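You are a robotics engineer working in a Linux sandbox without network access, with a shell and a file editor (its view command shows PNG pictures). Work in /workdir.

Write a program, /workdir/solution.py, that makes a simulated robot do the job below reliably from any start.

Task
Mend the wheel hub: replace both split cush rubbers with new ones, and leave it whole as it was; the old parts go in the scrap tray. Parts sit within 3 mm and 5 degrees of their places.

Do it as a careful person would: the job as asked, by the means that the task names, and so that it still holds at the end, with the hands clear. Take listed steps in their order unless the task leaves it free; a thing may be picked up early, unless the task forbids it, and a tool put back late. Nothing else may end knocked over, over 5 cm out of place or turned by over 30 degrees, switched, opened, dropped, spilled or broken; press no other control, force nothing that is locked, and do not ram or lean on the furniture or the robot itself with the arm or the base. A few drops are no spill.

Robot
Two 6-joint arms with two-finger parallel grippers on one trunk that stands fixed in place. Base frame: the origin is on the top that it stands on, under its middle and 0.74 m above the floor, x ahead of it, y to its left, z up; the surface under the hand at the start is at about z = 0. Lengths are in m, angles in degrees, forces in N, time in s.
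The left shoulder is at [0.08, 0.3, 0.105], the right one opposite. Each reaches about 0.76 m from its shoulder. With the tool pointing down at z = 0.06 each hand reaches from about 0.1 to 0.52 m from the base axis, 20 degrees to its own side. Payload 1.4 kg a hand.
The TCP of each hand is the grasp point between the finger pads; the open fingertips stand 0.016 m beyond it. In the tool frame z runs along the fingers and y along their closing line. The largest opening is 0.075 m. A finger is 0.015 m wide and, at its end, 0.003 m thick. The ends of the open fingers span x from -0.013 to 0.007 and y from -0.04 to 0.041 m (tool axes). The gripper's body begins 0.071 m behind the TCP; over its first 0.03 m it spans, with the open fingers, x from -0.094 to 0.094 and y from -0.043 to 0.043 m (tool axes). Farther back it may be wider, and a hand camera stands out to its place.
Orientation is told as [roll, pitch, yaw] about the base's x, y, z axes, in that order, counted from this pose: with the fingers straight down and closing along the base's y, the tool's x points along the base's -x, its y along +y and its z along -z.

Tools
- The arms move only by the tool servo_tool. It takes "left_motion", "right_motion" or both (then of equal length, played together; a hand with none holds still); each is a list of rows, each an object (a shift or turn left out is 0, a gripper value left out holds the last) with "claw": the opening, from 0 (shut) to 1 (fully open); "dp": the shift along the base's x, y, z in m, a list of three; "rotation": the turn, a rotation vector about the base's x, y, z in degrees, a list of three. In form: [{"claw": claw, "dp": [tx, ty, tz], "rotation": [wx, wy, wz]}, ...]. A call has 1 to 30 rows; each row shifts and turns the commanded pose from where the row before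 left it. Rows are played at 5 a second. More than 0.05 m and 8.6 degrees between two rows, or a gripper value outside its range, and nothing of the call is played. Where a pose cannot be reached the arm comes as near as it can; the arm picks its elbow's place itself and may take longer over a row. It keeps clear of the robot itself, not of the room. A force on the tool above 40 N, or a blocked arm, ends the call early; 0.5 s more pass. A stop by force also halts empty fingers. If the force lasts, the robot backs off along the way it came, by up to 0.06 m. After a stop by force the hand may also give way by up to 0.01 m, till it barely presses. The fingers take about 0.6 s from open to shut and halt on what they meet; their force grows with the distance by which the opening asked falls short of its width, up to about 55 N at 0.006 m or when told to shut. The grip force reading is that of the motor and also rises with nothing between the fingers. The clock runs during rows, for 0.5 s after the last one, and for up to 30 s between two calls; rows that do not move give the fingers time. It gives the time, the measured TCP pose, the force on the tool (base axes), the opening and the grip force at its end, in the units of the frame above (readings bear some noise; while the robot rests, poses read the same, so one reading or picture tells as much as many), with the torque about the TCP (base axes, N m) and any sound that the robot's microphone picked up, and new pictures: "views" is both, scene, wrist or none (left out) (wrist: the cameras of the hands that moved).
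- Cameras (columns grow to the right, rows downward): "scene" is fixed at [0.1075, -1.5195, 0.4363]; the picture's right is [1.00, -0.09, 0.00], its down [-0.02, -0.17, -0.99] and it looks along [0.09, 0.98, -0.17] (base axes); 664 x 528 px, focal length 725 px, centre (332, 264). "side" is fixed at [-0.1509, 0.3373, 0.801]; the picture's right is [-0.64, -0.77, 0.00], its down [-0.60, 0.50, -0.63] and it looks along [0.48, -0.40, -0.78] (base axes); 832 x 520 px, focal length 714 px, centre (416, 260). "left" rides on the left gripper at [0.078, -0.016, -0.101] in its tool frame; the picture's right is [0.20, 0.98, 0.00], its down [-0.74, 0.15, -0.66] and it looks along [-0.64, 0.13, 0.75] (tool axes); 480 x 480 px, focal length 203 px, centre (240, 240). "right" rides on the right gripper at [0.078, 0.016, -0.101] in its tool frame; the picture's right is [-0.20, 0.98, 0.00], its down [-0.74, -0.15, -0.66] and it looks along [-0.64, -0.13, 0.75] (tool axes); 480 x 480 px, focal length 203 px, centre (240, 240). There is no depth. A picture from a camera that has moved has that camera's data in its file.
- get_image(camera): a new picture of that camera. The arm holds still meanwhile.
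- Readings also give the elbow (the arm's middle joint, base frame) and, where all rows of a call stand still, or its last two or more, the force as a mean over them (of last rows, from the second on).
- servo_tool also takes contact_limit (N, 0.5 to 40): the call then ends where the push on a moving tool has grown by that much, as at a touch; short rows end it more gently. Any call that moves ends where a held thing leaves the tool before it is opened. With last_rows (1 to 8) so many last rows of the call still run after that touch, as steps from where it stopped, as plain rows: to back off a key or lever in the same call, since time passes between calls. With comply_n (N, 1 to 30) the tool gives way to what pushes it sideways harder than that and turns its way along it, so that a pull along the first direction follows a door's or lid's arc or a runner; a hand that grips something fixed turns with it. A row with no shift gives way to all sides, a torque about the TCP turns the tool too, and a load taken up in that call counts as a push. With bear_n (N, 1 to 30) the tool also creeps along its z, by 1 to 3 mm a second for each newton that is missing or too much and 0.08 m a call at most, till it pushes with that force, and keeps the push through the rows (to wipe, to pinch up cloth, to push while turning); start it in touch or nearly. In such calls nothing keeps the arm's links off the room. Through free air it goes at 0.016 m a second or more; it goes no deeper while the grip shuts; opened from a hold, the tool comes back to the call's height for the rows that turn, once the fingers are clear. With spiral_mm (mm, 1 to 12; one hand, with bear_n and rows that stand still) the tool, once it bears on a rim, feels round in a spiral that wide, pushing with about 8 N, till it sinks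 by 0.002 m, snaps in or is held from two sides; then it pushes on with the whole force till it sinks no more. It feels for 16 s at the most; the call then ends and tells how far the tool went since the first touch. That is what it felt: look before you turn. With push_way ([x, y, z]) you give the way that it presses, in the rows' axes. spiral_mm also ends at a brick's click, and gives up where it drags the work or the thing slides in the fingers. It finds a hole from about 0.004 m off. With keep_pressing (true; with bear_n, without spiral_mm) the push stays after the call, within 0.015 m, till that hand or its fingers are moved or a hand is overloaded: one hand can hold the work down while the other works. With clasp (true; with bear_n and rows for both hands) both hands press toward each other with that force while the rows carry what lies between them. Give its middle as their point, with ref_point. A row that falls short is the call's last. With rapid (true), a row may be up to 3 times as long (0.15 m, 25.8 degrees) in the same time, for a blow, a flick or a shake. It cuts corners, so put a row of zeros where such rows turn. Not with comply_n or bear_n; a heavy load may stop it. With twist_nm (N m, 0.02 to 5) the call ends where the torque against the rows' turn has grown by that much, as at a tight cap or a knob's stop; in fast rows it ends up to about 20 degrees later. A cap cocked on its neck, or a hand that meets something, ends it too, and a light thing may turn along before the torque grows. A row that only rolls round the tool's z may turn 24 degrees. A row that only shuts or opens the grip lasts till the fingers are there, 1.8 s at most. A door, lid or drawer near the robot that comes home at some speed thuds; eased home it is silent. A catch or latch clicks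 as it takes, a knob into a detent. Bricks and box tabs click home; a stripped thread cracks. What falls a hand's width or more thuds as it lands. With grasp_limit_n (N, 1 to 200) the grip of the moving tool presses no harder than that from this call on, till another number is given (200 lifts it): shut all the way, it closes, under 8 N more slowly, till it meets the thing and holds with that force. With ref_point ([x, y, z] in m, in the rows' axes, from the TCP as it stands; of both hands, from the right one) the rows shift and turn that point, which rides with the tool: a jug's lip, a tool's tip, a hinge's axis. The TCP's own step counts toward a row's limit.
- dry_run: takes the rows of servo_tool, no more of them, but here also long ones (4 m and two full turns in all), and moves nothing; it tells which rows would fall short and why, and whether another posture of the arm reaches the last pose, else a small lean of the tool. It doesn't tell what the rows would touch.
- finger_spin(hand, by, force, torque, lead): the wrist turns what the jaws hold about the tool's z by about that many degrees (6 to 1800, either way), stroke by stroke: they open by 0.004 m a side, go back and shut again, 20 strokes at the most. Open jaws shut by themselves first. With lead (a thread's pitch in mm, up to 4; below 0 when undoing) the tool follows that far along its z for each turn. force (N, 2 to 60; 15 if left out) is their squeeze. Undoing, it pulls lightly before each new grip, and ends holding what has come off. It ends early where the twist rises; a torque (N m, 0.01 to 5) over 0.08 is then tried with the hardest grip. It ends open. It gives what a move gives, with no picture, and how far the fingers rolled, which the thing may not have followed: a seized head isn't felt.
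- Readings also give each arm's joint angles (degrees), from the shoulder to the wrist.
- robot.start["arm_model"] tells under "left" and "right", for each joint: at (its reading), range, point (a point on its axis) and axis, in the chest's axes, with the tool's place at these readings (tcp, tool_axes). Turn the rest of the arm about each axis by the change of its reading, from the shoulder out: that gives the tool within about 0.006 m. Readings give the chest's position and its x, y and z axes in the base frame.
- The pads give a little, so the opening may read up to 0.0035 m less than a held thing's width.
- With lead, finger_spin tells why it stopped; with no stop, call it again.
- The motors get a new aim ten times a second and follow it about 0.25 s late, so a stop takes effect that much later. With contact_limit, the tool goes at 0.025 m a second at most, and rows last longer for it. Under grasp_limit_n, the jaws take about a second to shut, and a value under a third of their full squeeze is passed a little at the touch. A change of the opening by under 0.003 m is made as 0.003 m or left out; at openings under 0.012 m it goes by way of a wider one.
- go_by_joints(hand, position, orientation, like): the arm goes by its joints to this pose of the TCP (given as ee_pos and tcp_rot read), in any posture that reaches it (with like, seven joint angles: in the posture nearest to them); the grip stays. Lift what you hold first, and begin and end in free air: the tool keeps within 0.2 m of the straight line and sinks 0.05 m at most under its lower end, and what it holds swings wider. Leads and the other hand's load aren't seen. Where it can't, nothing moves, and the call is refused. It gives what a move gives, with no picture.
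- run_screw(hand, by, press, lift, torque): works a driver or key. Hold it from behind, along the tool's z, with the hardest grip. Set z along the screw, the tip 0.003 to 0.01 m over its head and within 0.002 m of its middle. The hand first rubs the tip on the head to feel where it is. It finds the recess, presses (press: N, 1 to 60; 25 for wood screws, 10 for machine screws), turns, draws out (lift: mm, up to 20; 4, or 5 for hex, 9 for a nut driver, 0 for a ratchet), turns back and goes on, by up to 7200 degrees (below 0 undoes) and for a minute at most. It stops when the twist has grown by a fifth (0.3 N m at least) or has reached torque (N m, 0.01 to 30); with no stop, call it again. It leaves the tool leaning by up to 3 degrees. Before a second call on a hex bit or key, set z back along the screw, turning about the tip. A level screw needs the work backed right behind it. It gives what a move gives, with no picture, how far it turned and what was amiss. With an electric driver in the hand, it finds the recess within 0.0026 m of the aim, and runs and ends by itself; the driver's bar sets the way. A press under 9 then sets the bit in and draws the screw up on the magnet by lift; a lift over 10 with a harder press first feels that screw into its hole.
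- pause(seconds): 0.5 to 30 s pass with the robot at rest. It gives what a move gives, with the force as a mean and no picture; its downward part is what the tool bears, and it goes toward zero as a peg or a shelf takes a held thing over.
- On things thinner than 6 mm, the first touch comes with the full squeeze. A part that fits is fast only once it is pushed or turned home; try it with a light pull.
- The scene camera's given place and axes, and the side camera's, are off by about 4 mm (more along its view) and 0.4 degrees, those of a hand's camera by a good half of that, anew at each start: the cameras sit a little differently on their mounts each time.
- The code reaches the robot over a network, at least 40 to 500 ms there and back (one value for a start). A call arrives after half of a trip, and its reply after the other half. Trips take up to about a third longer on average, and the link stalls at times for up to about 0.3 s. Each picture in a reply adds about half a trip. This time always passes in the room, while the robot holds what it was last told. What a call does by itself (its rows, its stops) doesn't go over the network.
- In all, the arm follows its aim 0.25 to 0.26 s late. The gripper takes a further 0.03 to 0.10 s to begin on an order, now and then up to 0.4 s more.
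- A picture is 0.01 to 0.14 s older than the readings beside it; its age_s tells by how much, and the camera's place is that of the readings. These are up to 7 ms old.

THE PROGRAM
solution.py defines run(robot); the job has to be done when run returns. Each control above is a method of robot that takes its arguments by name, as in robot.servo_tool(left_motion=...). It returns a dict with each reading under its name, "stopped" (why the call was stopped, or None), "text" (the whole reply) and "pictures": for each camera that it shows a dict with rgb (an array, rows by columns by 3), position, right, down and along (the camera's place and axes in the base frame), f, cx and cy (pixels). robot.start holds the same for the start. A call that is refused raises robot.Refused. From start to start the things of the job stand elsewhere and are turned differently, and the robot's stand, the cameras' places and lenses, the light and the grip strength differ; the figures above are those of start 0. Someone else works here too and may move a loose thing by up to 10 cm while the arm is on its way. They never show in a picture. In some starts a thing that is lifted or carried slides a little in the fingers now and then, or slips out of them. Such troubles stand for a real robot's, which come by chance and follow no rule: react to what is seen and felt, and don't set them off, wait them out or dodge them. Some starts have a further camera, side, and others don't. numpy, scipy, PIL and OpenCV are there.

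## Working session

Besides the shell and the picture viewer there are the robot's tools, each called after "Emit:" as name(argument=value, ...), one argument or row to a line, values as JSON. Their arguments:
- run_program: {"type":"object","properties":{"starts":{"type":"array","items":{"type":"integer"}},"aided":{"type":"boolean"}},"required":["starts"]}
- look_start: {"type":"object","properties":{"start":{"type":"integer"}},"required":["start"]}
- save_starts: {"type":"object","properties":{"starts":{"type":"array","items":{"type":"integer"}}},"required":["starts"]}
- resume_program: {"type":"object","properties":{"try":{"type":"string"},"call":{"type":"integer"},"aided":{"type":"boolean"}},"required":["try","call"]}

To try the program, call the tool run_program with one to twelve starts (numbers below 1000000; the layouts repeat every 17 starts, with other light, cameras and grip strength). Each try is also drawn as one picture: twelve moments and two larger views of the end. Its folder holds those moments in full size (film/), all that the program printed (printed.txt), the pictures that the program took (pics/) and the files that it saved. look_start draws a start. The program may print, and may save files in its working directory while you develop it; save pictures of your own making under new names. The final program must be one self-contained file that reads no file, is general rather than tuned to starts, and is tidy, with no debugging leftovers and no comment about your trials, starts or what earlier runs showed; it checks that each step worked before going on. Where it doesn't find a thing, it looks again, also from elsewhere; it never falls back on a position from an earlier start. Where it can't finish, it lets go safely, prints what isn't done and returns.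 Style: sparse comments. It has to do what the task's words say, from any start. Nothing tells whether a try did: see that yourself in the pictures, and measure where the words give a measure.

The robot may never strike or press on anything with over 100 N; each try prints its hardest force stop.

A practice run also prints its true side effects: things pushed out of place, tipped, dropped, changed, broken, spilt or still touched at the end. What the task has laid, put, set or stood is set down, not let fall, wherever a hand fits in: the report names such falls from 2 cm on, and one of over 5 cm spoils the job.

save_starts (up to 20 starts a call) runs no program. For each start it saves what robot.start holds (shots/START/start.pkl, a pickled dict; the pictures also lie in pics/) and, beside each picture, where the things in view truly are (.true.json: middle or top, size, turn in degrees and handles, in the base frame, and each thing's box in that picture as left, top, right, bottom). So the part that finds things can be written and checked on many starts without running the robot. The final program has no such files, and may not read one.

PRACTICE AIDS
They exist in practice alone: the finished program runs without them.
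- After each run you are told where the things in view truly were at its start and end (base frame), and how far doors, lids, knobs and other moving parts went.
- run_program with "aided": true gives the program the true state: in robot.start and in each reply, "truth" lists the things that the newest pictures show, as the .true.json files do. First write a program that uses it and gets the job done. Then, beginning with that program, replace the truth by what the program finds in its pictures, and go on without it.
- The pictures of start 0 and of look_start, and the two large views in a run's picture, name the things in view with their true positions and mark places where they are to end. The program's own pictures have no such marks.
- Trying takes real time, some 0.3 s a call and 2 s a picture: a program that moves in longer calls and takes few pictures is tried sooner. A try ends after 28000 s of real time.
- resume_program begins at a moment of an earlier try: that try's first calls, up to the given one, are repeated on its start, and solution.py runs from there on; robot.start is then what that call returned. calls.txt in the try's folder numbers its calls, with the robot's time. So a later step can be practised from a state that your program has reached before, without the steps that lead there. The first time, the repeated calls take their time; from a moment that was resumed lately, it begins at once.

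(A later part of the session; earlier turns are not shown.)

View /workdir/v/a.png

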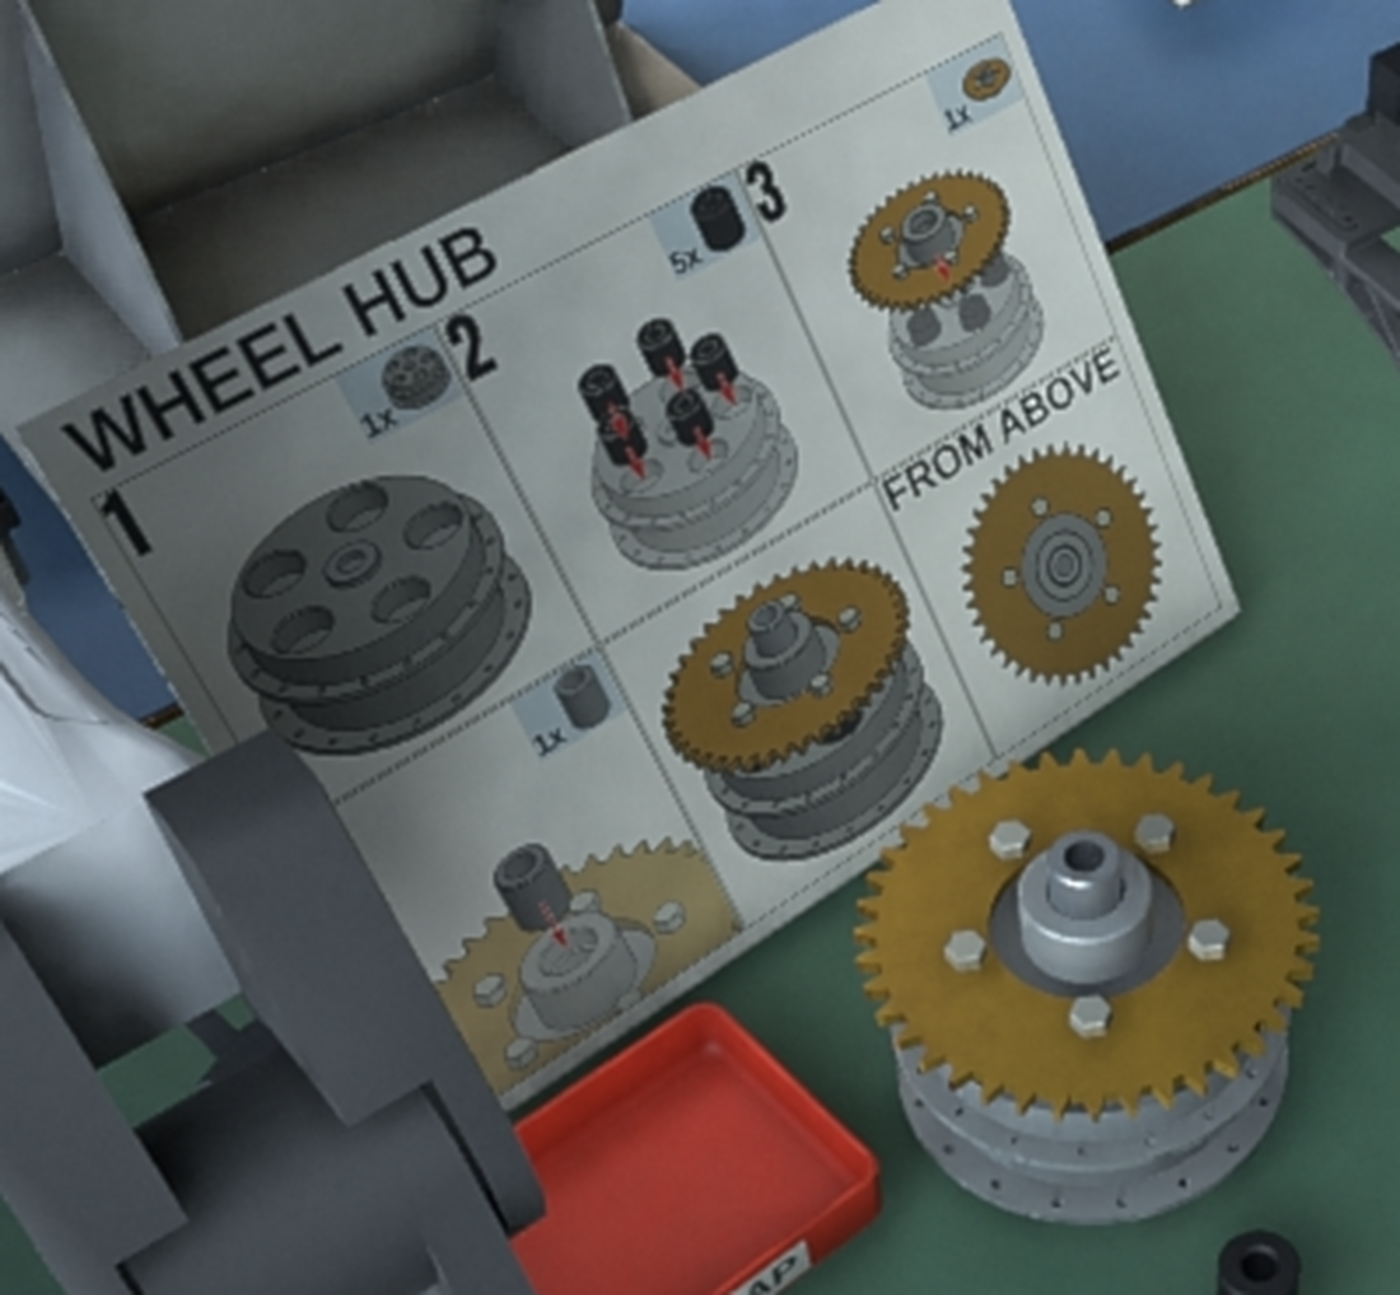

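View /workdir/v/b.png

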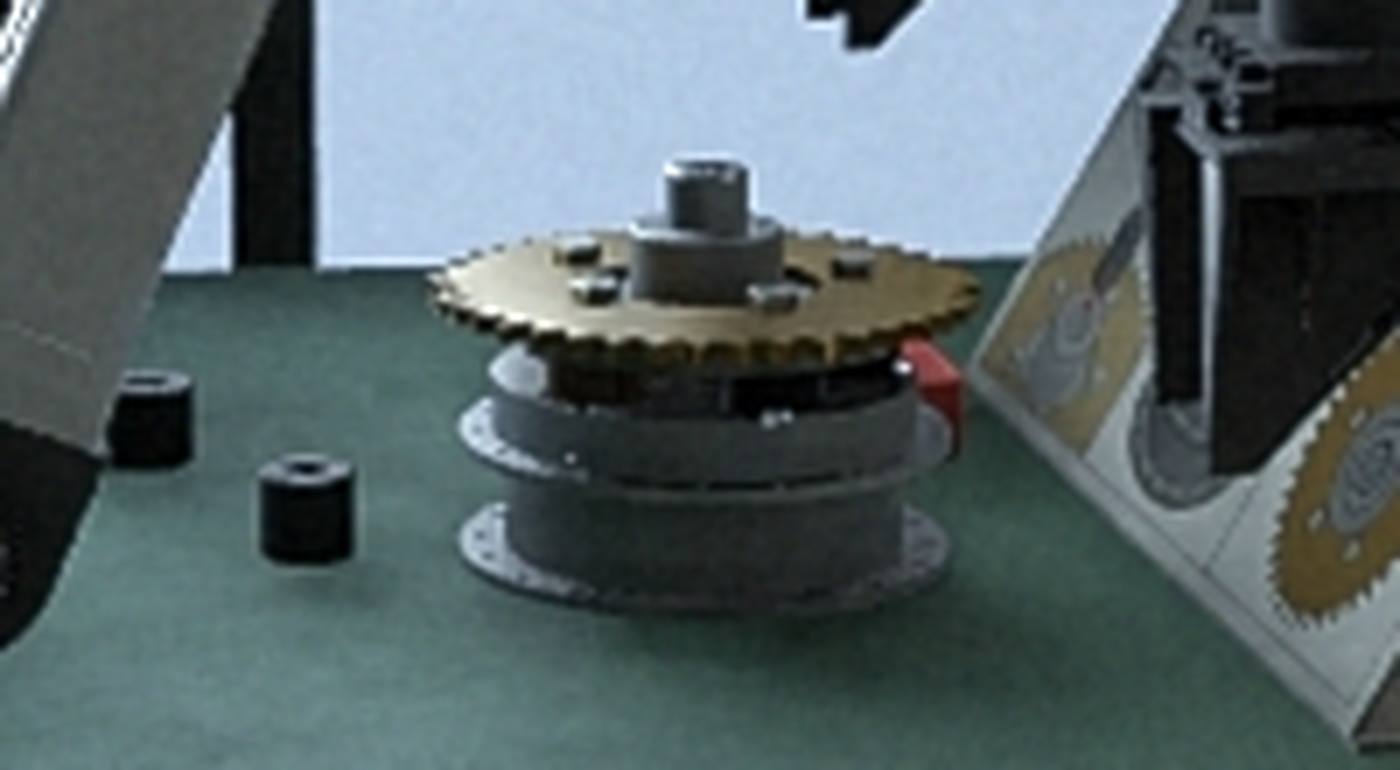

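```bash
cd /workdir; python3 - <<'E'
from PIL import Image, ImageDraw
for name,ss in (('m1',range(1,7)),('m2',range(7,13)),('m3',range(13,17))):
    M=Image.new('RGB',(2000,1260))
    for i,s in enumerate(ss):
        for j,c in enumerate(['scene','side']):
            im=Image.open(f'shots/{s}/pics/000_{c}.png'); sz=im.size
            im.thumbnail((500,420))
            ImageDraw.Draw(im).text((5,5),f'{s} {c} {sz}',fill='yellow')
            M.paste(im,((i%2)*1000+j*500,(i//2)*420))
    M.save(f'v/{name}.png')
E
```

```text
(no output)
```

View /workdir/v/m1.png

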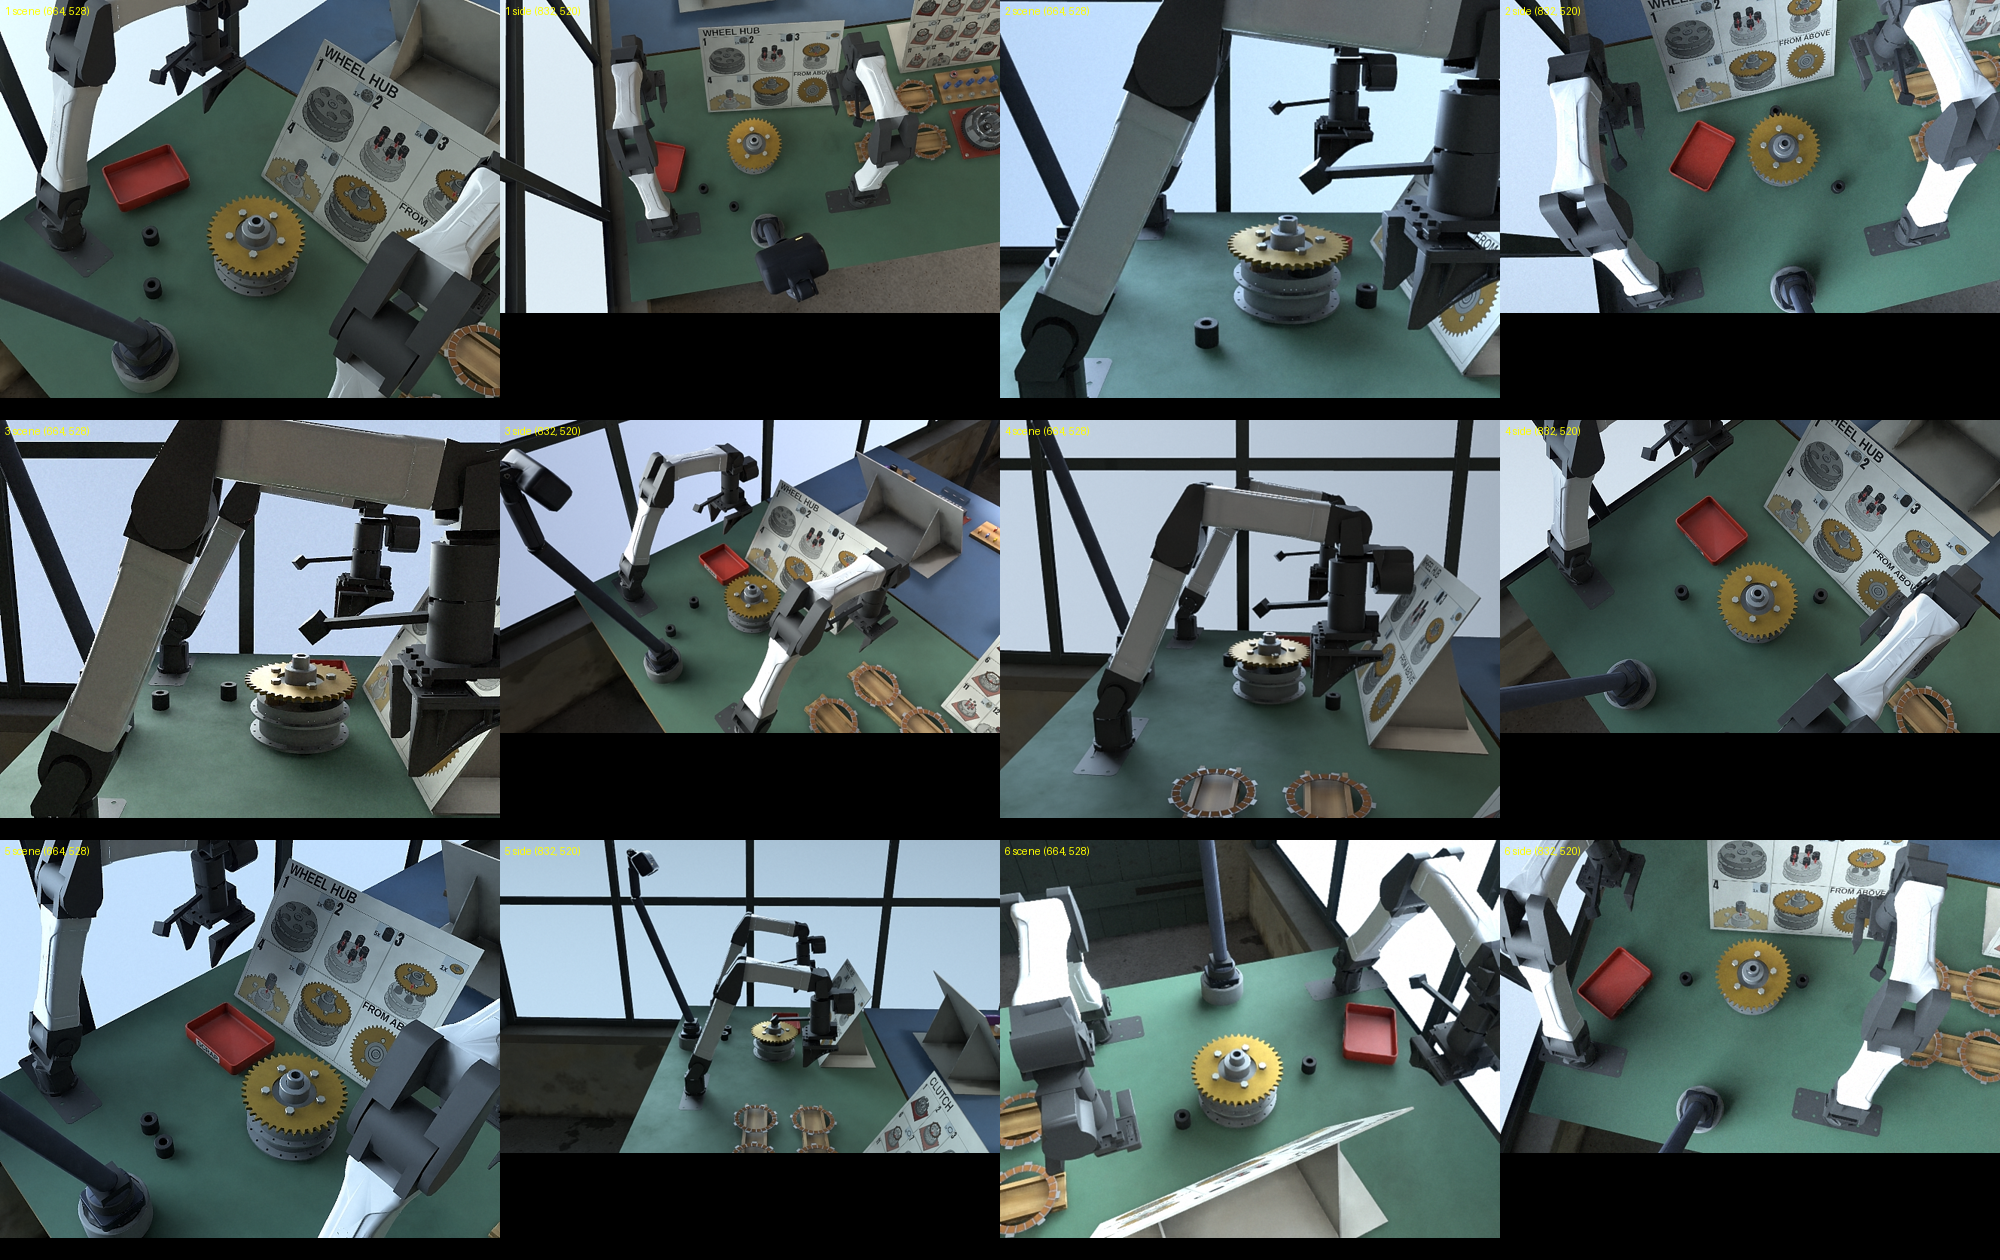

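View /workdir/v/m2.png

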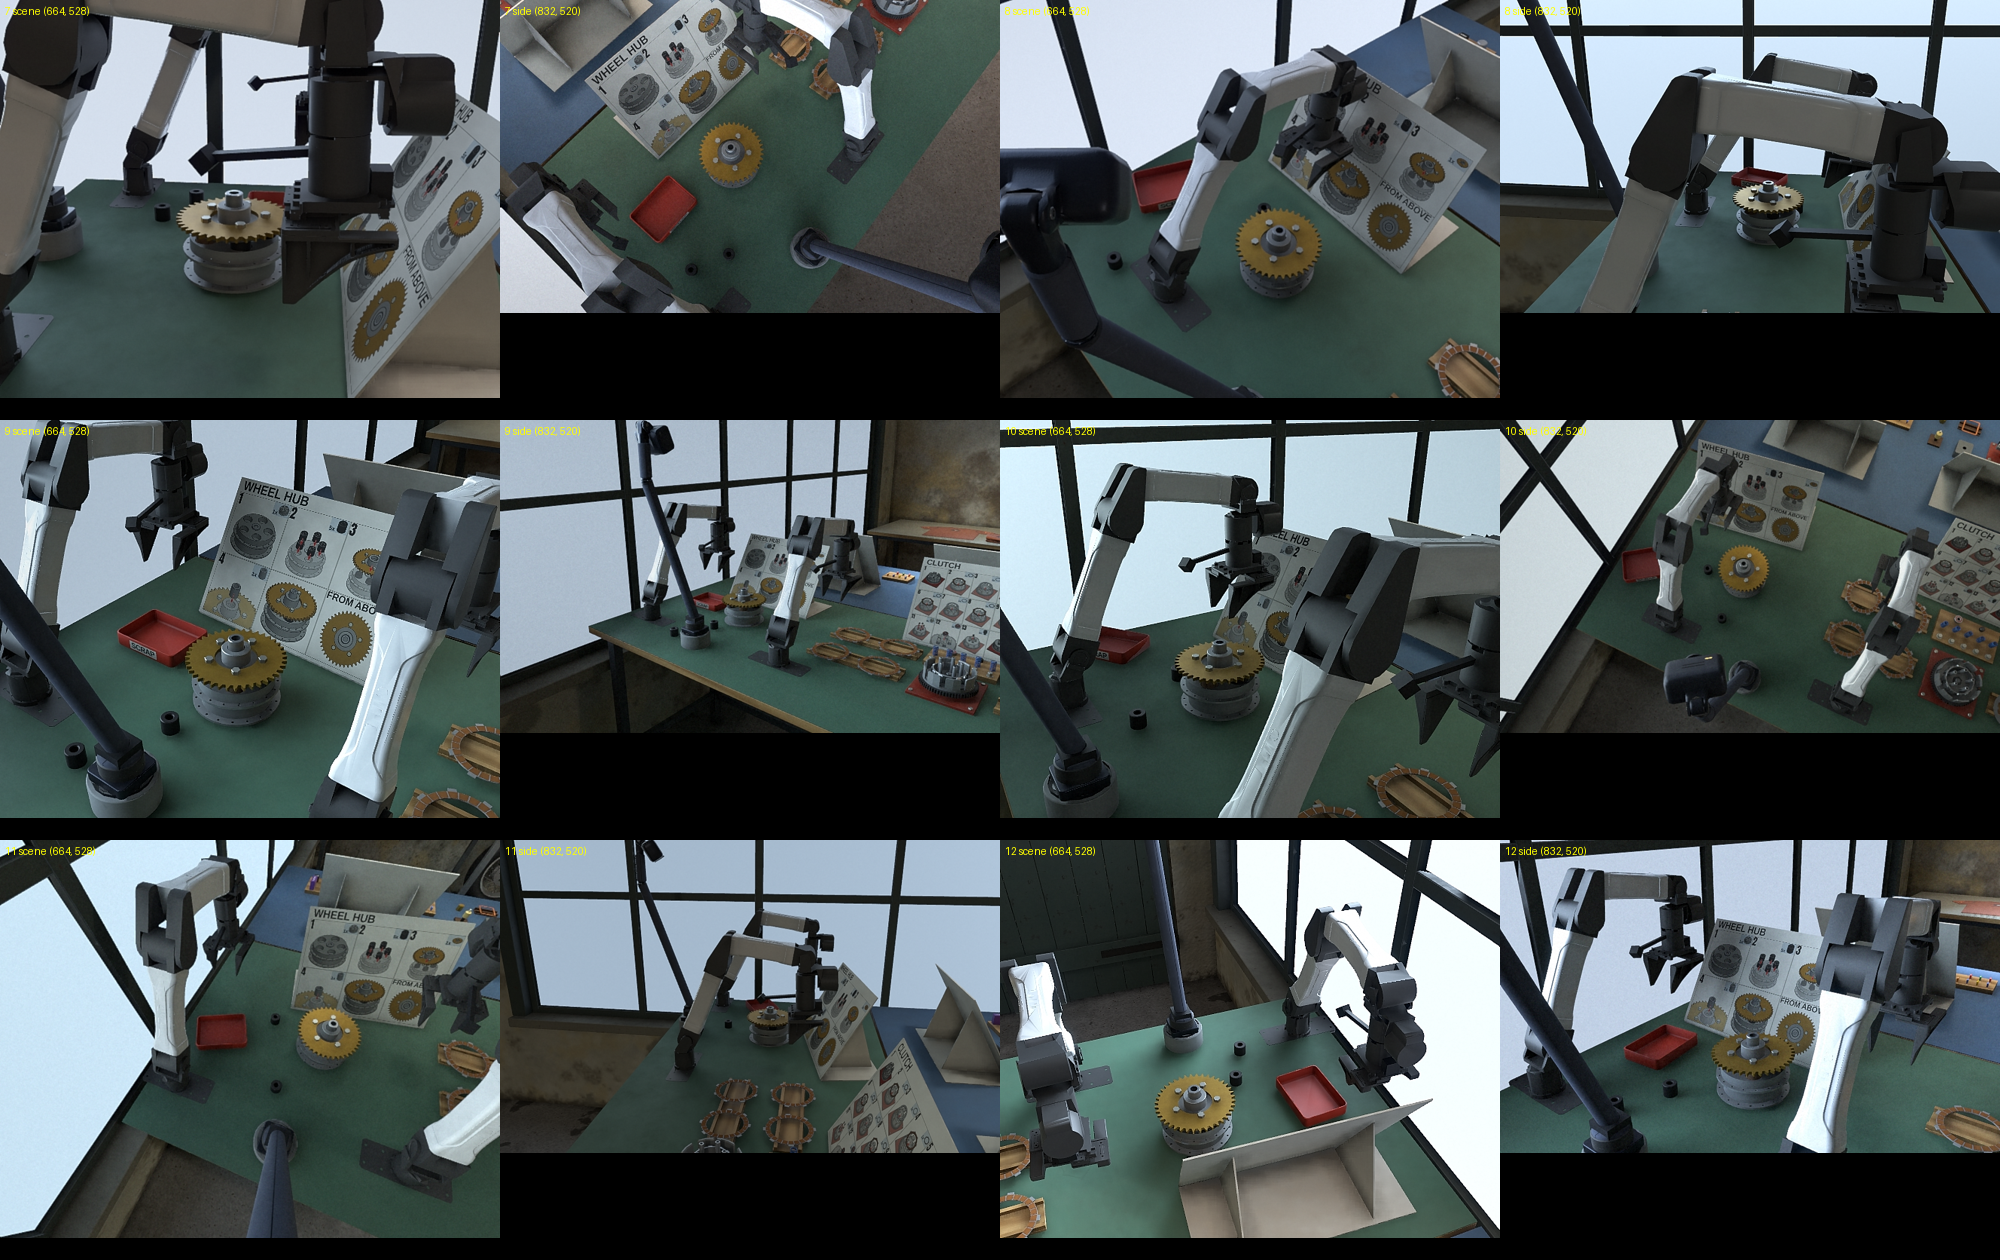

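View /workdir/v/m3.png

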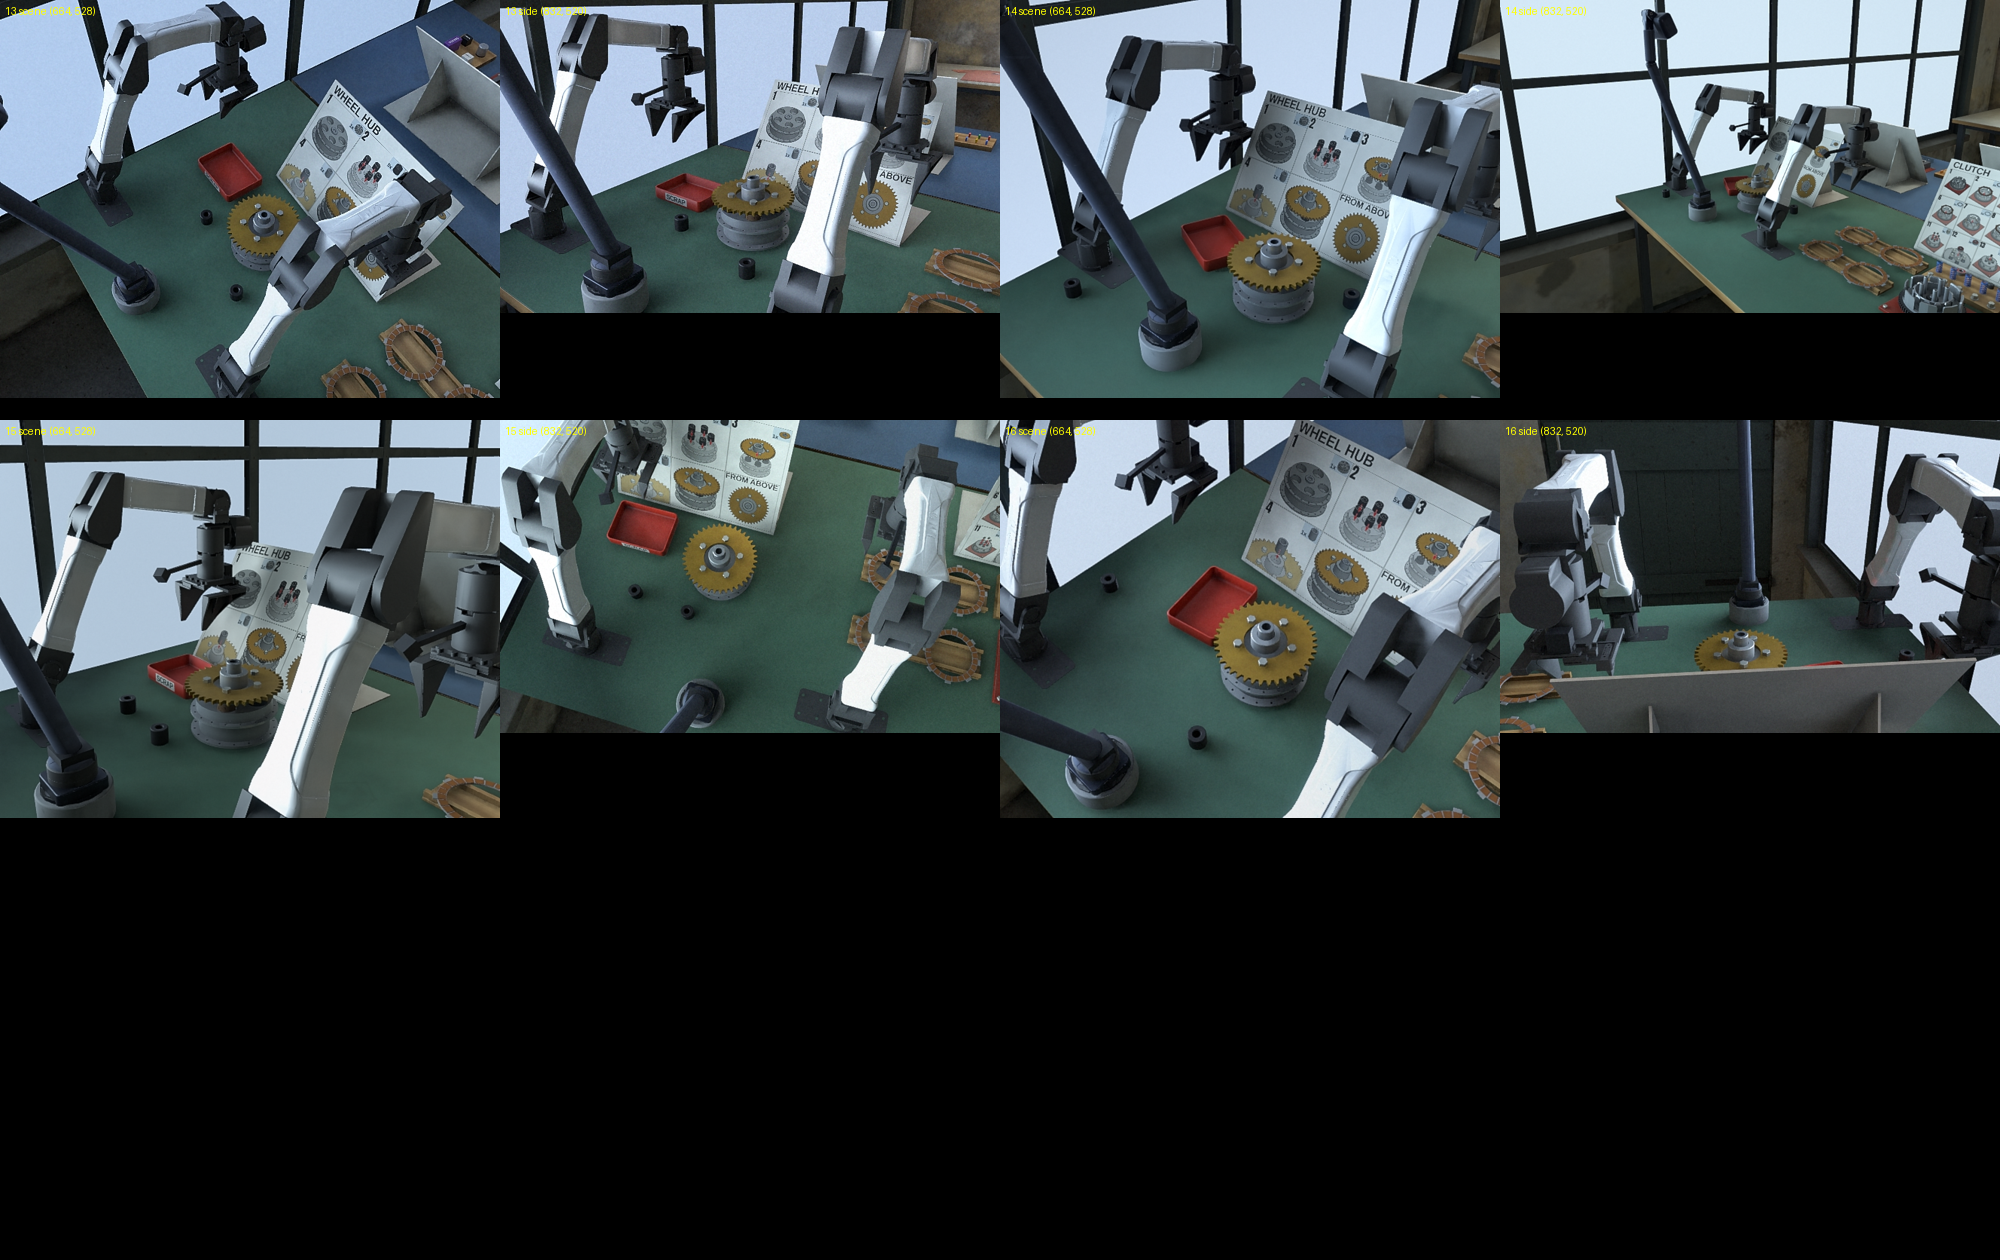

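```bash
cd /workdir; cat > base.py <<'E'
import numpy as np, pickle, time
from scipy.spatial.transform import Rotation as Rot
R0=np.diag([-1.,1,-1])
def rot(rpy): return Rot.from_euler('xyz',rpy,degrees=True).as_matrix()@R0
class X:
    def __init__(s,robot):
        s.r=robot; s.last=robot.start; s.log=[]
        s.cmd={h:(np.array(s.last[h+'_ee_pos']),rot(s.last[h+'_tcp_rot'])) for h in ('left','right')}
    def pose(s,h): return np.array(s.last[h+'_ee_pos']),rot(s.last[h+'_tcp_rot'])
    def note(s,tag,h,rep):
        s.last=rep; s.log.append((tag,h,rep))
        print(tag,h,'t',rep['time'],rep[h+'_ee_pos'],rep[h+'_tcp_rot'],'F',rep[h+'_force'],'T',rep[h+'_wrist_torque'],'w',rep[h+'_gripper_width'],rep[h+'_grasp_force'],rep['stopped'],rep.get('sound',''))
    def rows(s,h,dp,rv=(0,0,0),n=None,claw=None,still=0,step=0.03):
        dp=np.array(dp,float); rv=np.array(rv,float)
        n=n or int(max(1,np.ceil(np.linalg.norm(dp)/step),np.ceil(np.linalg.norm(rv)/7)))
        rows=[{'dp':list(dp/n),'rotation':list(rv/n)} for _ in range(n)]+[{'dp':[0,0,0]} for _ in range(still)]
        if claw is not None:
            for r in rows: r['claw']=claw
        return rows
    def rel(s,h,dp,rv=(0,0,0),n=None,claw=None,still=0,tag='rel',step=0.03,**kw):
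        rep=s.r.servo_tool(**{h+'_motion':s.rows(h,dp,rv,n,claw,still,step)},**kw)
        s.note(tag,h,rep); return rep
    def go(s,h,p,rpy,tag='go',**kw):
        p0,Rm=s.pose(h)
        return s.rel(h,np.array(p)-p0,Rot.from_matrix(rot(rpy)@Rm.T).as_rotvec(degrees=True),tag=tag,**kw)
    def save(s,name='log.pkl'): pickle.dump(s.log,open(name,'wb'))
E
cat base.py > solution.py; cat >> solution.py <<'E'
def run(robot):
    x=X(robot); h='left'
    print([m for m in dir(robot) if not m.startswith('_')])
    r=x.rel(h,[0,0,0],tag='zero'); print(r['text']); print(r.keys())
    x.rel(h,[0,0,0],tag='zero'); x.rel(h,[0,0,0],tag='zero')
    x.rel(h,[0,0,0.1],tag='up'); x.rel(h,[0,0,0],tag='zero'); x.rel(h,[0,0,0],tag='zero',still=5)
    for i in range(6): x.rel(h,[0,0,0.002],tag='+z2')
    for i in range(6): x.rel(h,[0,0,-0.002],tag='-z2')
    for i in range(6): x.rel(h,[0.002,0,0],tag='+x2')
    for i in range(6): x.rel(h,[-0.002,0,0],tag='-x2')
    for i in range(6): x.rel(h,[0,0.002,0],tag='+y2')
    for i in range(6): x.rel(h,[0,-0.002,0],tag='-y2')
    r=x.go(h,[0.28,0.04,0.22],[0,0,-50],views='wrist'); print(r['text'])
    r=x.go(h,[0.31,0.0,0.16],[0,0,-50],views='wrist')
    r=x.go(h,[0.25,0.07,0.16],[0,0,-50],views='wrist')
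    r=x.go(h,[0.28,0.04,0.22],[0,20,-50],views='wrist')
    r=x.go(h,[0.27,0.0,0.16],[0,0,0],views='wrist')
    r=x.go(h,[0.31,0.04,0.16],[0,0,-90],views='wrist',claw=0.4)
    r=x.go(h,[0.31,0.04,0.25],[0,0,-90],views='wrist',claw=0.0)
    print(robot.dry_run(left_motion=[{'dp':[0,-0.5,0]}]))
    x.save()
E
```

```text
(no output)
```

Emit:
run_program(
  starts=[0],
  aided=true,
)

```text
start 0: the program ran to its end; ended at 43 s after 50 calls; force stops 0; side effects: none; picture: runs/002_start0/film.png
truly, at the start (base frame, m): cush rubber middle [0.188, 0.02, 0.014], turned -129.0 degrees; cush rubber middle [0.141, 0.137, 0.014], turned -176.0 degrees; cush rubber middle [0.324, -0.044, 0.062], turned -90.0 degrees; sprocket carrier middle [0.31, 0.0, 0.082], turned -90.0 degrees; axle spacer middle [0.31, 0.0, 0.112], turned -90.0 degrees; split cush rubber middle [0.273, -0.027, 0.062], turned -90.0 degrees; scrap tray top [0.353, 0.178, 0.004], turned -86.0 degrees; cork friction plate middle [0.415, -0.4, 0.016], turned -12.0 degrees; scrap tray middle [0.353, 0.178, 0.015], turned -86.0 degrees; cork friction plate middle [0.255, -0.4, 0.016], turned -64.0 degrees; ribbed board middle [0.415, -0.48, 0.007], turned -90.0 degrees; ribbed board middle [0.255, -0.48, 0.007], turned -90.0 degrees; cork friction plate middle [0.415, -0.56, 0.016], turned -38.0 degrees; wheel hub leaflet middle [0.542, 0.013, 0.133], turned -86.0 degrees; cork friction plate middle [0.255, -0.56, 0.016], turned -90.0 degrees; wheel hub middle [0.31, 0.0, 0.033], turned -90.0 degrees
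truly, at the end (base frame, m): cush rubber middle [0.188, 0.02, 0.014], turned -129.0 degrees; cush rubber middle [0.141, 0.137, 0.014], turned -176.0 degrees; cush rubber middle [0.324, -0.044, 0.062], turned -90.0 degrees; sprocket carrier middle [0.31, 0.0, 0.082], turned -90.0 degrees; axle spacer middle [0.31, 0.0, 0.112], turned -90.0 degrees; split cush rubber middle [0.273, -0.027, 0.062], turned -90.0 degrees; scrap tray top [0.353, 0.178, 0.004], turned -86.0 degrees; wheel hub middle [0.31, 0.0, 0.033], turned -90.0 degrees; cork friction plate middle [0.415, -0.4, 0.016], turned -12.0 degrees; cork friction plate middle [0.255, -0.4, 0.016], turned -64.0 degrees; scrap tray middle [0.353, 0.178, 0.015], turned -86.0 degrees; ribbed board middle [0.415, -0.48, 0.007], turned -90.0 degrees; ribbed board middle [0.255, -0.48, 0.007], turned -90.0 degrees; wheel hub leaflet middle [0.542, 0.013, 0.133], turned -86.0 degrees; cork friction plate middle [0.415, -0.56, 0.016], turned -38.0 degrees; cork friction plate middle [0.255, -0.56, 0.016], turned -90.0 degrees
re reaches the last pose from here)', 'left hand would fall short': 'row 1 (row 1: joint 4 at its end (1 is at the shoulder); short by 0.488 m and 0.0 degrees; no clear posture reaches the last pose from here)', 'truth': [{'name': 'cush rubber', 'centre': [0.188, 0.02, 0.014], 'size': [0.03, 0.03, 0.028], 'yaw': -129.0, 'tilt': 0, 'foot_top_z': [0.0, 0.028]}, {'name': 'cush rubber', 'centre': [0.141, 0.137, 0.014], 'size': [0.03, 0.03, 0.028], 'yaw': -176.0, 'tilt': 0, 'foot_top_z': [0.0, 0.028]}, {'name': 'cush rubber', 'centre': [0.324, -0.044, 0.062], 'size': [0.03, 0.03, 0.028], 'yaw': -90.0, 'tilt': 0, 'foot_top_z': [0.048, 0.076]}, {'name': 'sprocket carrier', 'centre': [0.31, 0.0, 0.082], 'size':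 [0.169, 0.169, 0.052], 'yaw': -90.0, 'tilt': 0, 'foot_top_z': [0.056, 0.108]}, {'name': 'axle spacer', 'centre': [0.31, 0.0, 0.112], 'size': [0.026, 0.026, 0.028], 'yaw': -90.0, 'tilt': 0, 'foot_top_z': [0.098, 0.126]}, {'name': 'split cush rubber', 'centre': [0.273, -0.027, 0.062], 'size': [0.03, 0.03, 0.028], 'yaw': -90.0, 'tilt': 0, 'foot_top_z': [0.048, 0.076]}, {'name': 'scrap tray', 'top': [0.353, 0.178, 0.004], 'size': [0.144, 0.104], 'yaw': -86.0}, {'name': 'wheel hub', 'centre': [0.31, 0.0, 0.033], 'size': [0.152, 0.152, 0.066], 'yaw': -90.0, 'tilt': 0, 'foot_top_z': [0.0, 0.066]}, {'name': 'cork friction plate', 'centre': [0.415, -0.4, 0.016], 'size': [0.129, 0.129, 0.003], 'yaw': -12.0, 'tilt': 0, 'foot_top_z': [0.014, 0.017]}, {'name': 'cork friction plate', 'centre': [0.255, -0.4, 0.016], 'size': [0.129, 0.129, 0.003], 'yaw': -64.0, 'tilt': 0, 'foot_top_z': [0.014, 0.017]}, {'name': 'scrap tray', 'centre': [0.353, 0.178, 0.015], 'size': [0.15, 0.11, 0.03], 'yaw': -86.0, 'tilt': 0, 'foot_top_z': [0.0, 0.03]}, {'name': 'ribbed board', 'centre': [0.415, -0.48, 0.007], 'size': [0.3, 0.068, 0.014], 'yaw': -90.0, 'tilt': 0, 'foot_top_z': [0.0, 0.014]}, {'name': 'ribbed board', 'centre': [0.255, -0.48, 0.007], 'size': [0.3, 0.068, 0.014], 'yaw': -90.0, 'tilt': 0, 'foot_top_z': [0.0, 0.014]}, {'name': 'wheel hub leaflet', 'centre': [0.542, 0.013, 0.133], 'size': [0.42, 0.193, 0.265], 'yaw': -86.0, 'tilt': 0, 'foot_top_z': [0.0, 0.265]}, {'name': 'cork friction plate', 'centre': [0.415, -0.56, 0.016], 'size': [0.129, 0.129, 0.003], 'yaw': -38.0, 'tilt': 0, 'foot_top_z': [0.014, 0.017]}, {'name': 'cork friction plate', 'centre': [0.255, -0.56, 0.016], 'size': [0.129, 0.129, 0.003], 'yaw': -90.0, 'tilt': 0, 'foot_top_z': [0.014, 0.017]}], 'pictures': {}}
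```

```bash
cd /workdir; ls runs/002_start0 runs/002_start0/pics | head -50; cut -c1-420 runs/002_start0/printed.txt | grep -v '^left_\|^right_'; head -5 runs/002_start0/calls.txt | cut -c1-200
```

```text
runs/002_start0:
calls.txt
film
film.png
log.pkl
pics
printed.txt
solution.py

runs/002_start0/pics:
000_left.json
000_left.png
000_right.json
000_right.png
000_scene.json
000_scene.png
000_side.json
000_side.png
049_left.json
049_left.png
050_left.json
050_left.png
051_left.json
051_left.png
053_left.json
053_left.png
054_left.json
054_left.png
055_left.json
055_left.png
056_left.json
056_left.png
['Refused', 'start']
zero left t 0.9 [0.3983, 0.298, 0.1287] [-0.2, -0.1, 0.1] F [-0.2, -0.3, -0.2] T [-0.01, 0.01, 0.01] w 0.075 0.1 None 
time: 0.9
left joints allow a turn about the tool's z of: [120.0, -120.0]
chest position: [0.0001, 0.0001, 0.105]
chest axes: [[1.0, 0.0, 0.0], [0.0, 1.0, 0.0], [0.0, 0.0, 1.0]]
dict_keys(['stopped', 'text', 'time', 'left_ee_pos', 'left_tcp_rot', 'left_force', 'left_mean force', 'left_wrist_torque', 'left_gripper_width', 'left_grasp_force', 'left_joint angles', 'left_elbow', 'right_ee_pos', 'right_tcp_rot', 'right_force', 'right_mean force', 'right_wrist_torque', 'right_gripper_width', 'right_grasp_force', 'right_joint angles', 'right_elbow', "left joints allow a turn about the tool's z of",
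zero left t 1.7 [0.3983, 0.298, 0.1288] [-0.2, -0.1, 0.1] F [0.0, -0.1, -0.5] T [0.01, 0.01, -0.01] w 0.075 0.0 None 
zero left t 2.5 [0.3983, 0.298, 0.1288] [-0.2, -0.1, 0.1] F [-0.7, 0.4, 0.4] T [0.03, 0.0, -0.03] w 0.075 0.0 None 
up left t 3.5 [0.3988, 0.297, 0.154] [-0.2, -0.3, 0.0] F [-3.7, -0.1, -1.1] T [-0.02, -0.01, -0.03] w 0.075 0.0 None 
zero left t 4.2 [0.3988, 0.297, 0.154] [-0.2, -0.3, 0.0] F [-3.1, 0.2, -1.4] T [-0.01, 0.03, -0.02] w 0.075 0.0 None 
zero left t 6.0 [0.3989, 0.297, 0.154] [-0.2, -0.3, 0.0] F [-3.0, 0.3, -1.5] T [-0.01, 0.0, 0.01] w 0.075 0.1 None 
+z2 left t 6.8 [0.3981, 0.2973, 0.1544] [-0.2, -0.3, 0.0] F [0.3, -0.2, -0.6] T [-0.01, 0.01, 0.0] w 0.075 0.1 None 
+z2 left t 7.6 [0.3981, 0.2967, 0.1562] [-0.2, -0.7, -0.1] F [3.6, 0.6, 1.1] T [0.02, 0.01, 0.0] w 0.075 0.0 None 
+z2 left t 8.4 [0.398, 0.2967, 0.1562] [-0.2, -0.7, -0.1] F [2.9, 0.8, 0.5] T [0.0, -0.01, -0.01] w 0.075 0.1 None 
+z2 left t 9.2 [0.3975, 0.2972, 0.1565] [-0.2, -0.7, 0.0] F [2.5, 0.3, 1.6] T [0.05, 0.01, 0.02] w 0.075 0.0 None 
+z2 left t 9.9 [0.3969, 0.2971, 0.1575] [-0.2, -0.7, 0.0] F [-0.2, 0.3, -0.8] T [0.01, 0.01, 0.02] w 0.075 0.0 None 
+z2 left t 10.7 [0.3969, 0.2971, 0.1575] [-0.2, -0.7, 0.0] F [0.3, 0.4, -0.2] T [0.01, -0.02, -0.01] w 0.075 0.1 None 
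-z2 left t 11.6 [0.3958, 0.2975, 0.156] [-0.2, -0.6, 0.1] F [3.1, -0.7, 1.7] T [0.0, 0.02, 0.0] w 0.075 0.1 None 
-z2 left t 12.3 [0.3965, 0.2975, 0.1547] [-0.2, -0.9, 0.1] F [2.5, -0.1, 1.6] T [-0.02, 0.01, -0.04] w 0.075 0.0 None 
-z2 left t 13.1 [0.3959, 0.297, 0.1519] [-0.2, -0.9, 0.0] F [3.2, 0.3, 1.4] T [0.01, -0.03, 0.0] w 0.075 0.0 None 
-z2 left t 13.9 [0.396, 0.2968, 0.1502] [-0.2, -1.0, 0.0] F [6.7, 1.2, 1.4] T [-0.02, 0.04, -0.06] w 0.075 0.0 None 
-z2 left t 14.7 [0.3965, 0.2973, 0.1491] [-0.2, -1.1, 0.1] F [5.3, 0.6, 2.0] T [-0.03, 0.09, 0.03] w 0.075 0.0 None 
-z2 left t 15.5 [0.3967, 0.297, 0.1468] [-0.2, -1.1, 0.0] F [3.5, -0.8, 0.8] T [0.04, -0.02, 0.01] w 0.075 0.1 None 
+x2 left t 16.2 [0.3977, 0.2974, 0.1463] [-0.2, -1.1, 0.1] F [-5.2, 0.6, -3.2] T [0.01, -0.02, 0.0] w 0.075 0.1 None 
+x2 left t 17.0 [0.4001, 0.2973, 0.1468] [-0.2, -1.2, 0.1] F [-3.7, -0.2, -1.4] T [0.0, -0.06, 0.0] w 0.075 0.1 None 
+x2 left t 17.8 [0.4018, 0.2973, 0.146] [-0.2, -1.1, 0.1] F [-3.1, 1.2, -1.2] T [-0.04, -0.03, 0.0] w 0.075 0.0 None 
+x2 left t 18.6 [0.4044, 0.2976, 0.1463] [-0.2, -1.3, 0.1] F [-2.7, -0.7, -1.9] T [0.0, 0.0, -0.02] w 0.075 0.1 None 
+x2 left t 19.4 [0.4072, 0.2975, 0.1464] [-0.2, -1.2, 0.1] F [-3.6, -0.4, -1.6] T [0.02, -0.04, 0.0] w 0.075 0.0 None 
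+x2 left t 20.2 [0.4091, 0.2976, 0.1464] [-0.2, -1.3, 0.1] F [-4.1, 0.2, -1.7] T [0.03, -0.06, 0.04] w 0.075 0.1 None 
-x2 left t 21.0 [0.4071, 0.2972, 0.145] [-0.2, -1.0, 0.0] F [3.7, -0.3, 1.4] T [0.0, 0.03, 0.02] w 0.075 0.2 None 
-x2 left t 21.8 [0.4047, 0.2968, 0.1452] [-0.2, -0.9, 0.0] F [5.5, 0.5, 1.0] T [0.01, -0.02, -0.04] w 0.075 0.1 None 
-x2 left t 22.5 [0.4035, 0.2974, 0.1459] [-0.2, -1.0, 0.1] F [2.6, 0.1, 0.9] T [-0.02, 0.01, 0.0] w 0.075 0.1 None 
-x2 left t 23.3 [0.4008, 0.2969, 0.1456] [-0.2, -0.9, 0.0] F [3.4, 1.0, 1.4] T [-0.02, 0.01, -0.01] w 0.075 0.1 None 
-x2 left t 24.1 [0.3987, 0.2968, 0.1457] [-0.2, -0.9, 0.0] F [6.1, 1.4, 1.2] T [-0.03, 0.06, -0.01] w 0.075 0.1 None 
-x2 left t 24.9 [0.3969, 0.2967, 0.1458] [-0.2, -0.9, 0.0] F [3.5, -0.3, 1.7] T [0.04, 0.01, -0.01] w 0.075 0.0 None 
+y2 left t 25.7 [0.3966, 0.2981, 0.1458] [-0.2, -0.9, 0.1] F [2.4, -1.3, 1.5] T [0.0, -0.01, 0.0] w 0.075 0.0 None 
+y2 left t 26.5 [0.3962, 0.2998, 0.1456] [-0.2, -0.9, 0.2] F [2.0, 0.1, 1.3] T [0.02, 0.01, 0.0] w 0.075 0.0 None 
+y2 left t 27.3 [0.3962, 0.3018, 0.1456] [-0.2, -0.9, 0.2] F [-0.6, -0.1, -0.8] T [0.02, 0.0, 0.03] w 0.075 0.1 None 
+y2 left t 28.0 [0.397, 0.3048, 0.1467] [-0.2, -1.1, 0.2] F [-3.5, 0.0, -2.1] T [0.04, -0.02, 0.04] w 0.075 0.0 None 
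+y2 left t 28.8 [0.3972, 0.3064, 0.147] [-0.2, -1.2, 0.2] F [-2.4, -0.9, -0.9] T [0.01, 0.01, 0.02] w 0.075 0.1 None 
+y2 left t 29.6 [0.3962, 0.3082, 0.1458] [-0.2, -1.0, 0.2] F [2.1, -0.1, 0.5] T [-0.01, 0.01, 0.04] w 0.075 0.0 None 
-y2 left t 30.4 [0.3971, 0.3076, 0.1469] [-0.2, -1.2, 0.1] F [-2.7, -0.7, -0.8] T [0.01, 0.03, 0.0] w 0.075 0.0 None 
-y2 left t 31.2 [0.3969, 0.3058, 0.147] [-0.2, -1.2, -0.1] F [-4.2, 1.1, -2.1] T [0.04, -0.04, -0.02] w 0.075 0.0 None 
-y2 left t 31.9 [0.3969, 0.3032, 0.1465] [-0.2, -1.1, -0.1] F [0.4, -0.1, 0.6] T [0.02, 0.05, 0.01] w 0.075 0.0 None 
-y2 left t 32.7 [0.3969, 0.3012, 0.1463] [-0.2, -1.1, 0.0] F [-0.4, 0.5, -0.1] T [0.03, -0.02, -0.05] w 0.075 0.0 None 
-y2 left t 33.5 [0.3968, 0.2987, 0.1465] [-0.2, -1.1, 0.0] F [1.6, 0.6, 0.9] T [0.02, 0.0, 0.02] w 0.075 0.0 None 
-y2 left t 34.3 [0.3967, 0.2974, 0.1464] [-0.2, -1.1, 0.0] F [2.0, 0.3, 1.3] T [-0.02, 0.0, 0.01] w 0.075 0.1 None 
go left t 35.7 [0.3587, 0.2124, 0.1685] [0.0, -1.1, -16.5] F [-2.9, 1.5, -1.7] T [-0.04, -0.04, 0.03] w 0.075 0.0 None 
time: 35.7
left hand out of reach, approached as far as the arm can: row 4 (row 4: joint 4 at its end (1 is at the shoulder); short by 0.02 m and 3.0 degrees)
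left joints allow a turn about the tool's z of: [120.0, -120.0]
chest position: [0.0001, 0.0001, 0.105]
chest axes: [[1.0, 0.0, 0.0], [0.0, 1.0, 0.0], [0.0, 0.0, 1.0]]
go left t 37.1 [0.3385, 0.1336, 0.1632] [0.0, -1.1, -29.1] F [-3.4, 3.0, -3.0] T [0.01, -0.04, -0.03] w 0.075 0.0 None 
go left t 38.5 [0.2501, 0.0701, 0.1589] [0.1, 0.2, -49.9] F [2.4, -3.3, 2.2] T [0.02, 0.05, -0.04] w 0.075 0.2 None 
go left t 39.4 [0.2516, 0.0686, 0.162] [0.1, 0.8, -49.9] F [-2.4, 2.2, -2.0] T [-0.01, 0.0, -0.02] w 0.075 0.0 None 
go left t 40.6 [0.256, 0.0506, 0.16] [0.1, 0.5, -37.8] F [-2.3, 1.6, -1.7] T [-0.03, -0.02, -0.04] w 0.075 0.2 None 
go left t 41.8 [0.2685, 0.0486, 0.1579] [-0.1, 0.1, -50.3] F [-0.3, 0.3, 0.8] T [-0.01, -0.01, 0.03] w 0.0304 0.1 None 
go left t 43.2 [0.2691, 0.0486, 0.1581] [-0.1, 0.0, -51.1] F [-1.6, 2.2, -1.1] T [0.0, 0.0, 0.03] w 0.0 38.8 None 
{'stopped': None, 'text': 'left hand would fall short: row 1 (row 1: joint 4 at its end (1 is at the shoulder); short by 0.488 m and 0.0 degrees; no clear posture reaches the last pose from here)', 'left hand would fall short': 'row 1 (row 1: joint 4 at its end (1 is at the shoulder); short by 0.488 m and 0.0 degrees; no clear posture reaches the last pose from here)', 'truth': [{'name': 'cush rubber', 'centre': [0.1
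1 0.9 s servo_tool
2 1.7 s servo_tool
3 2.5 s servo_tool
4 3.5 s servo_tool
5 4.2 s servo_tool
```

```bash
cd /workdir; cat > mont.py <<'E'
import sys
from PIL import Image, ImageDraw
def mont(files,out,cols=3,scale=1.0):
    ims=[Image.open(f).convert('RGB') for f in files]
    w=int(max(i.size[0] for i in ims)*scale); h=int(max(i.size[1] for i in ims)*scale)
    M=Image.new('RGB',(w*min(cols,len(ims)),h*((len(ims)+cols-1)//cols)))
    for k,(f,i) in enumerate(zip(files,ims)):
        i=i.resize((int(i.size[0]*scale),int(i.size[1]*scale)),Image.LANCZOS)
        ImageDraw.Draw(i).text((3,3),f.split('/')[-1],fill='yellow')
        M.paste(i,((k%cols)*w,(k//cols)*h))
    M.save(out)
if __name__=='__main__':
    mont(sys.argv[3:],'v/m.png',int(sys.argv[1]),float(sys.argv[2]))
E
python3 mont.py 3 1.0 runs/002_start0/pics/0{49,50,51,54,55,56}_left.png
```

```text
(no output)
```

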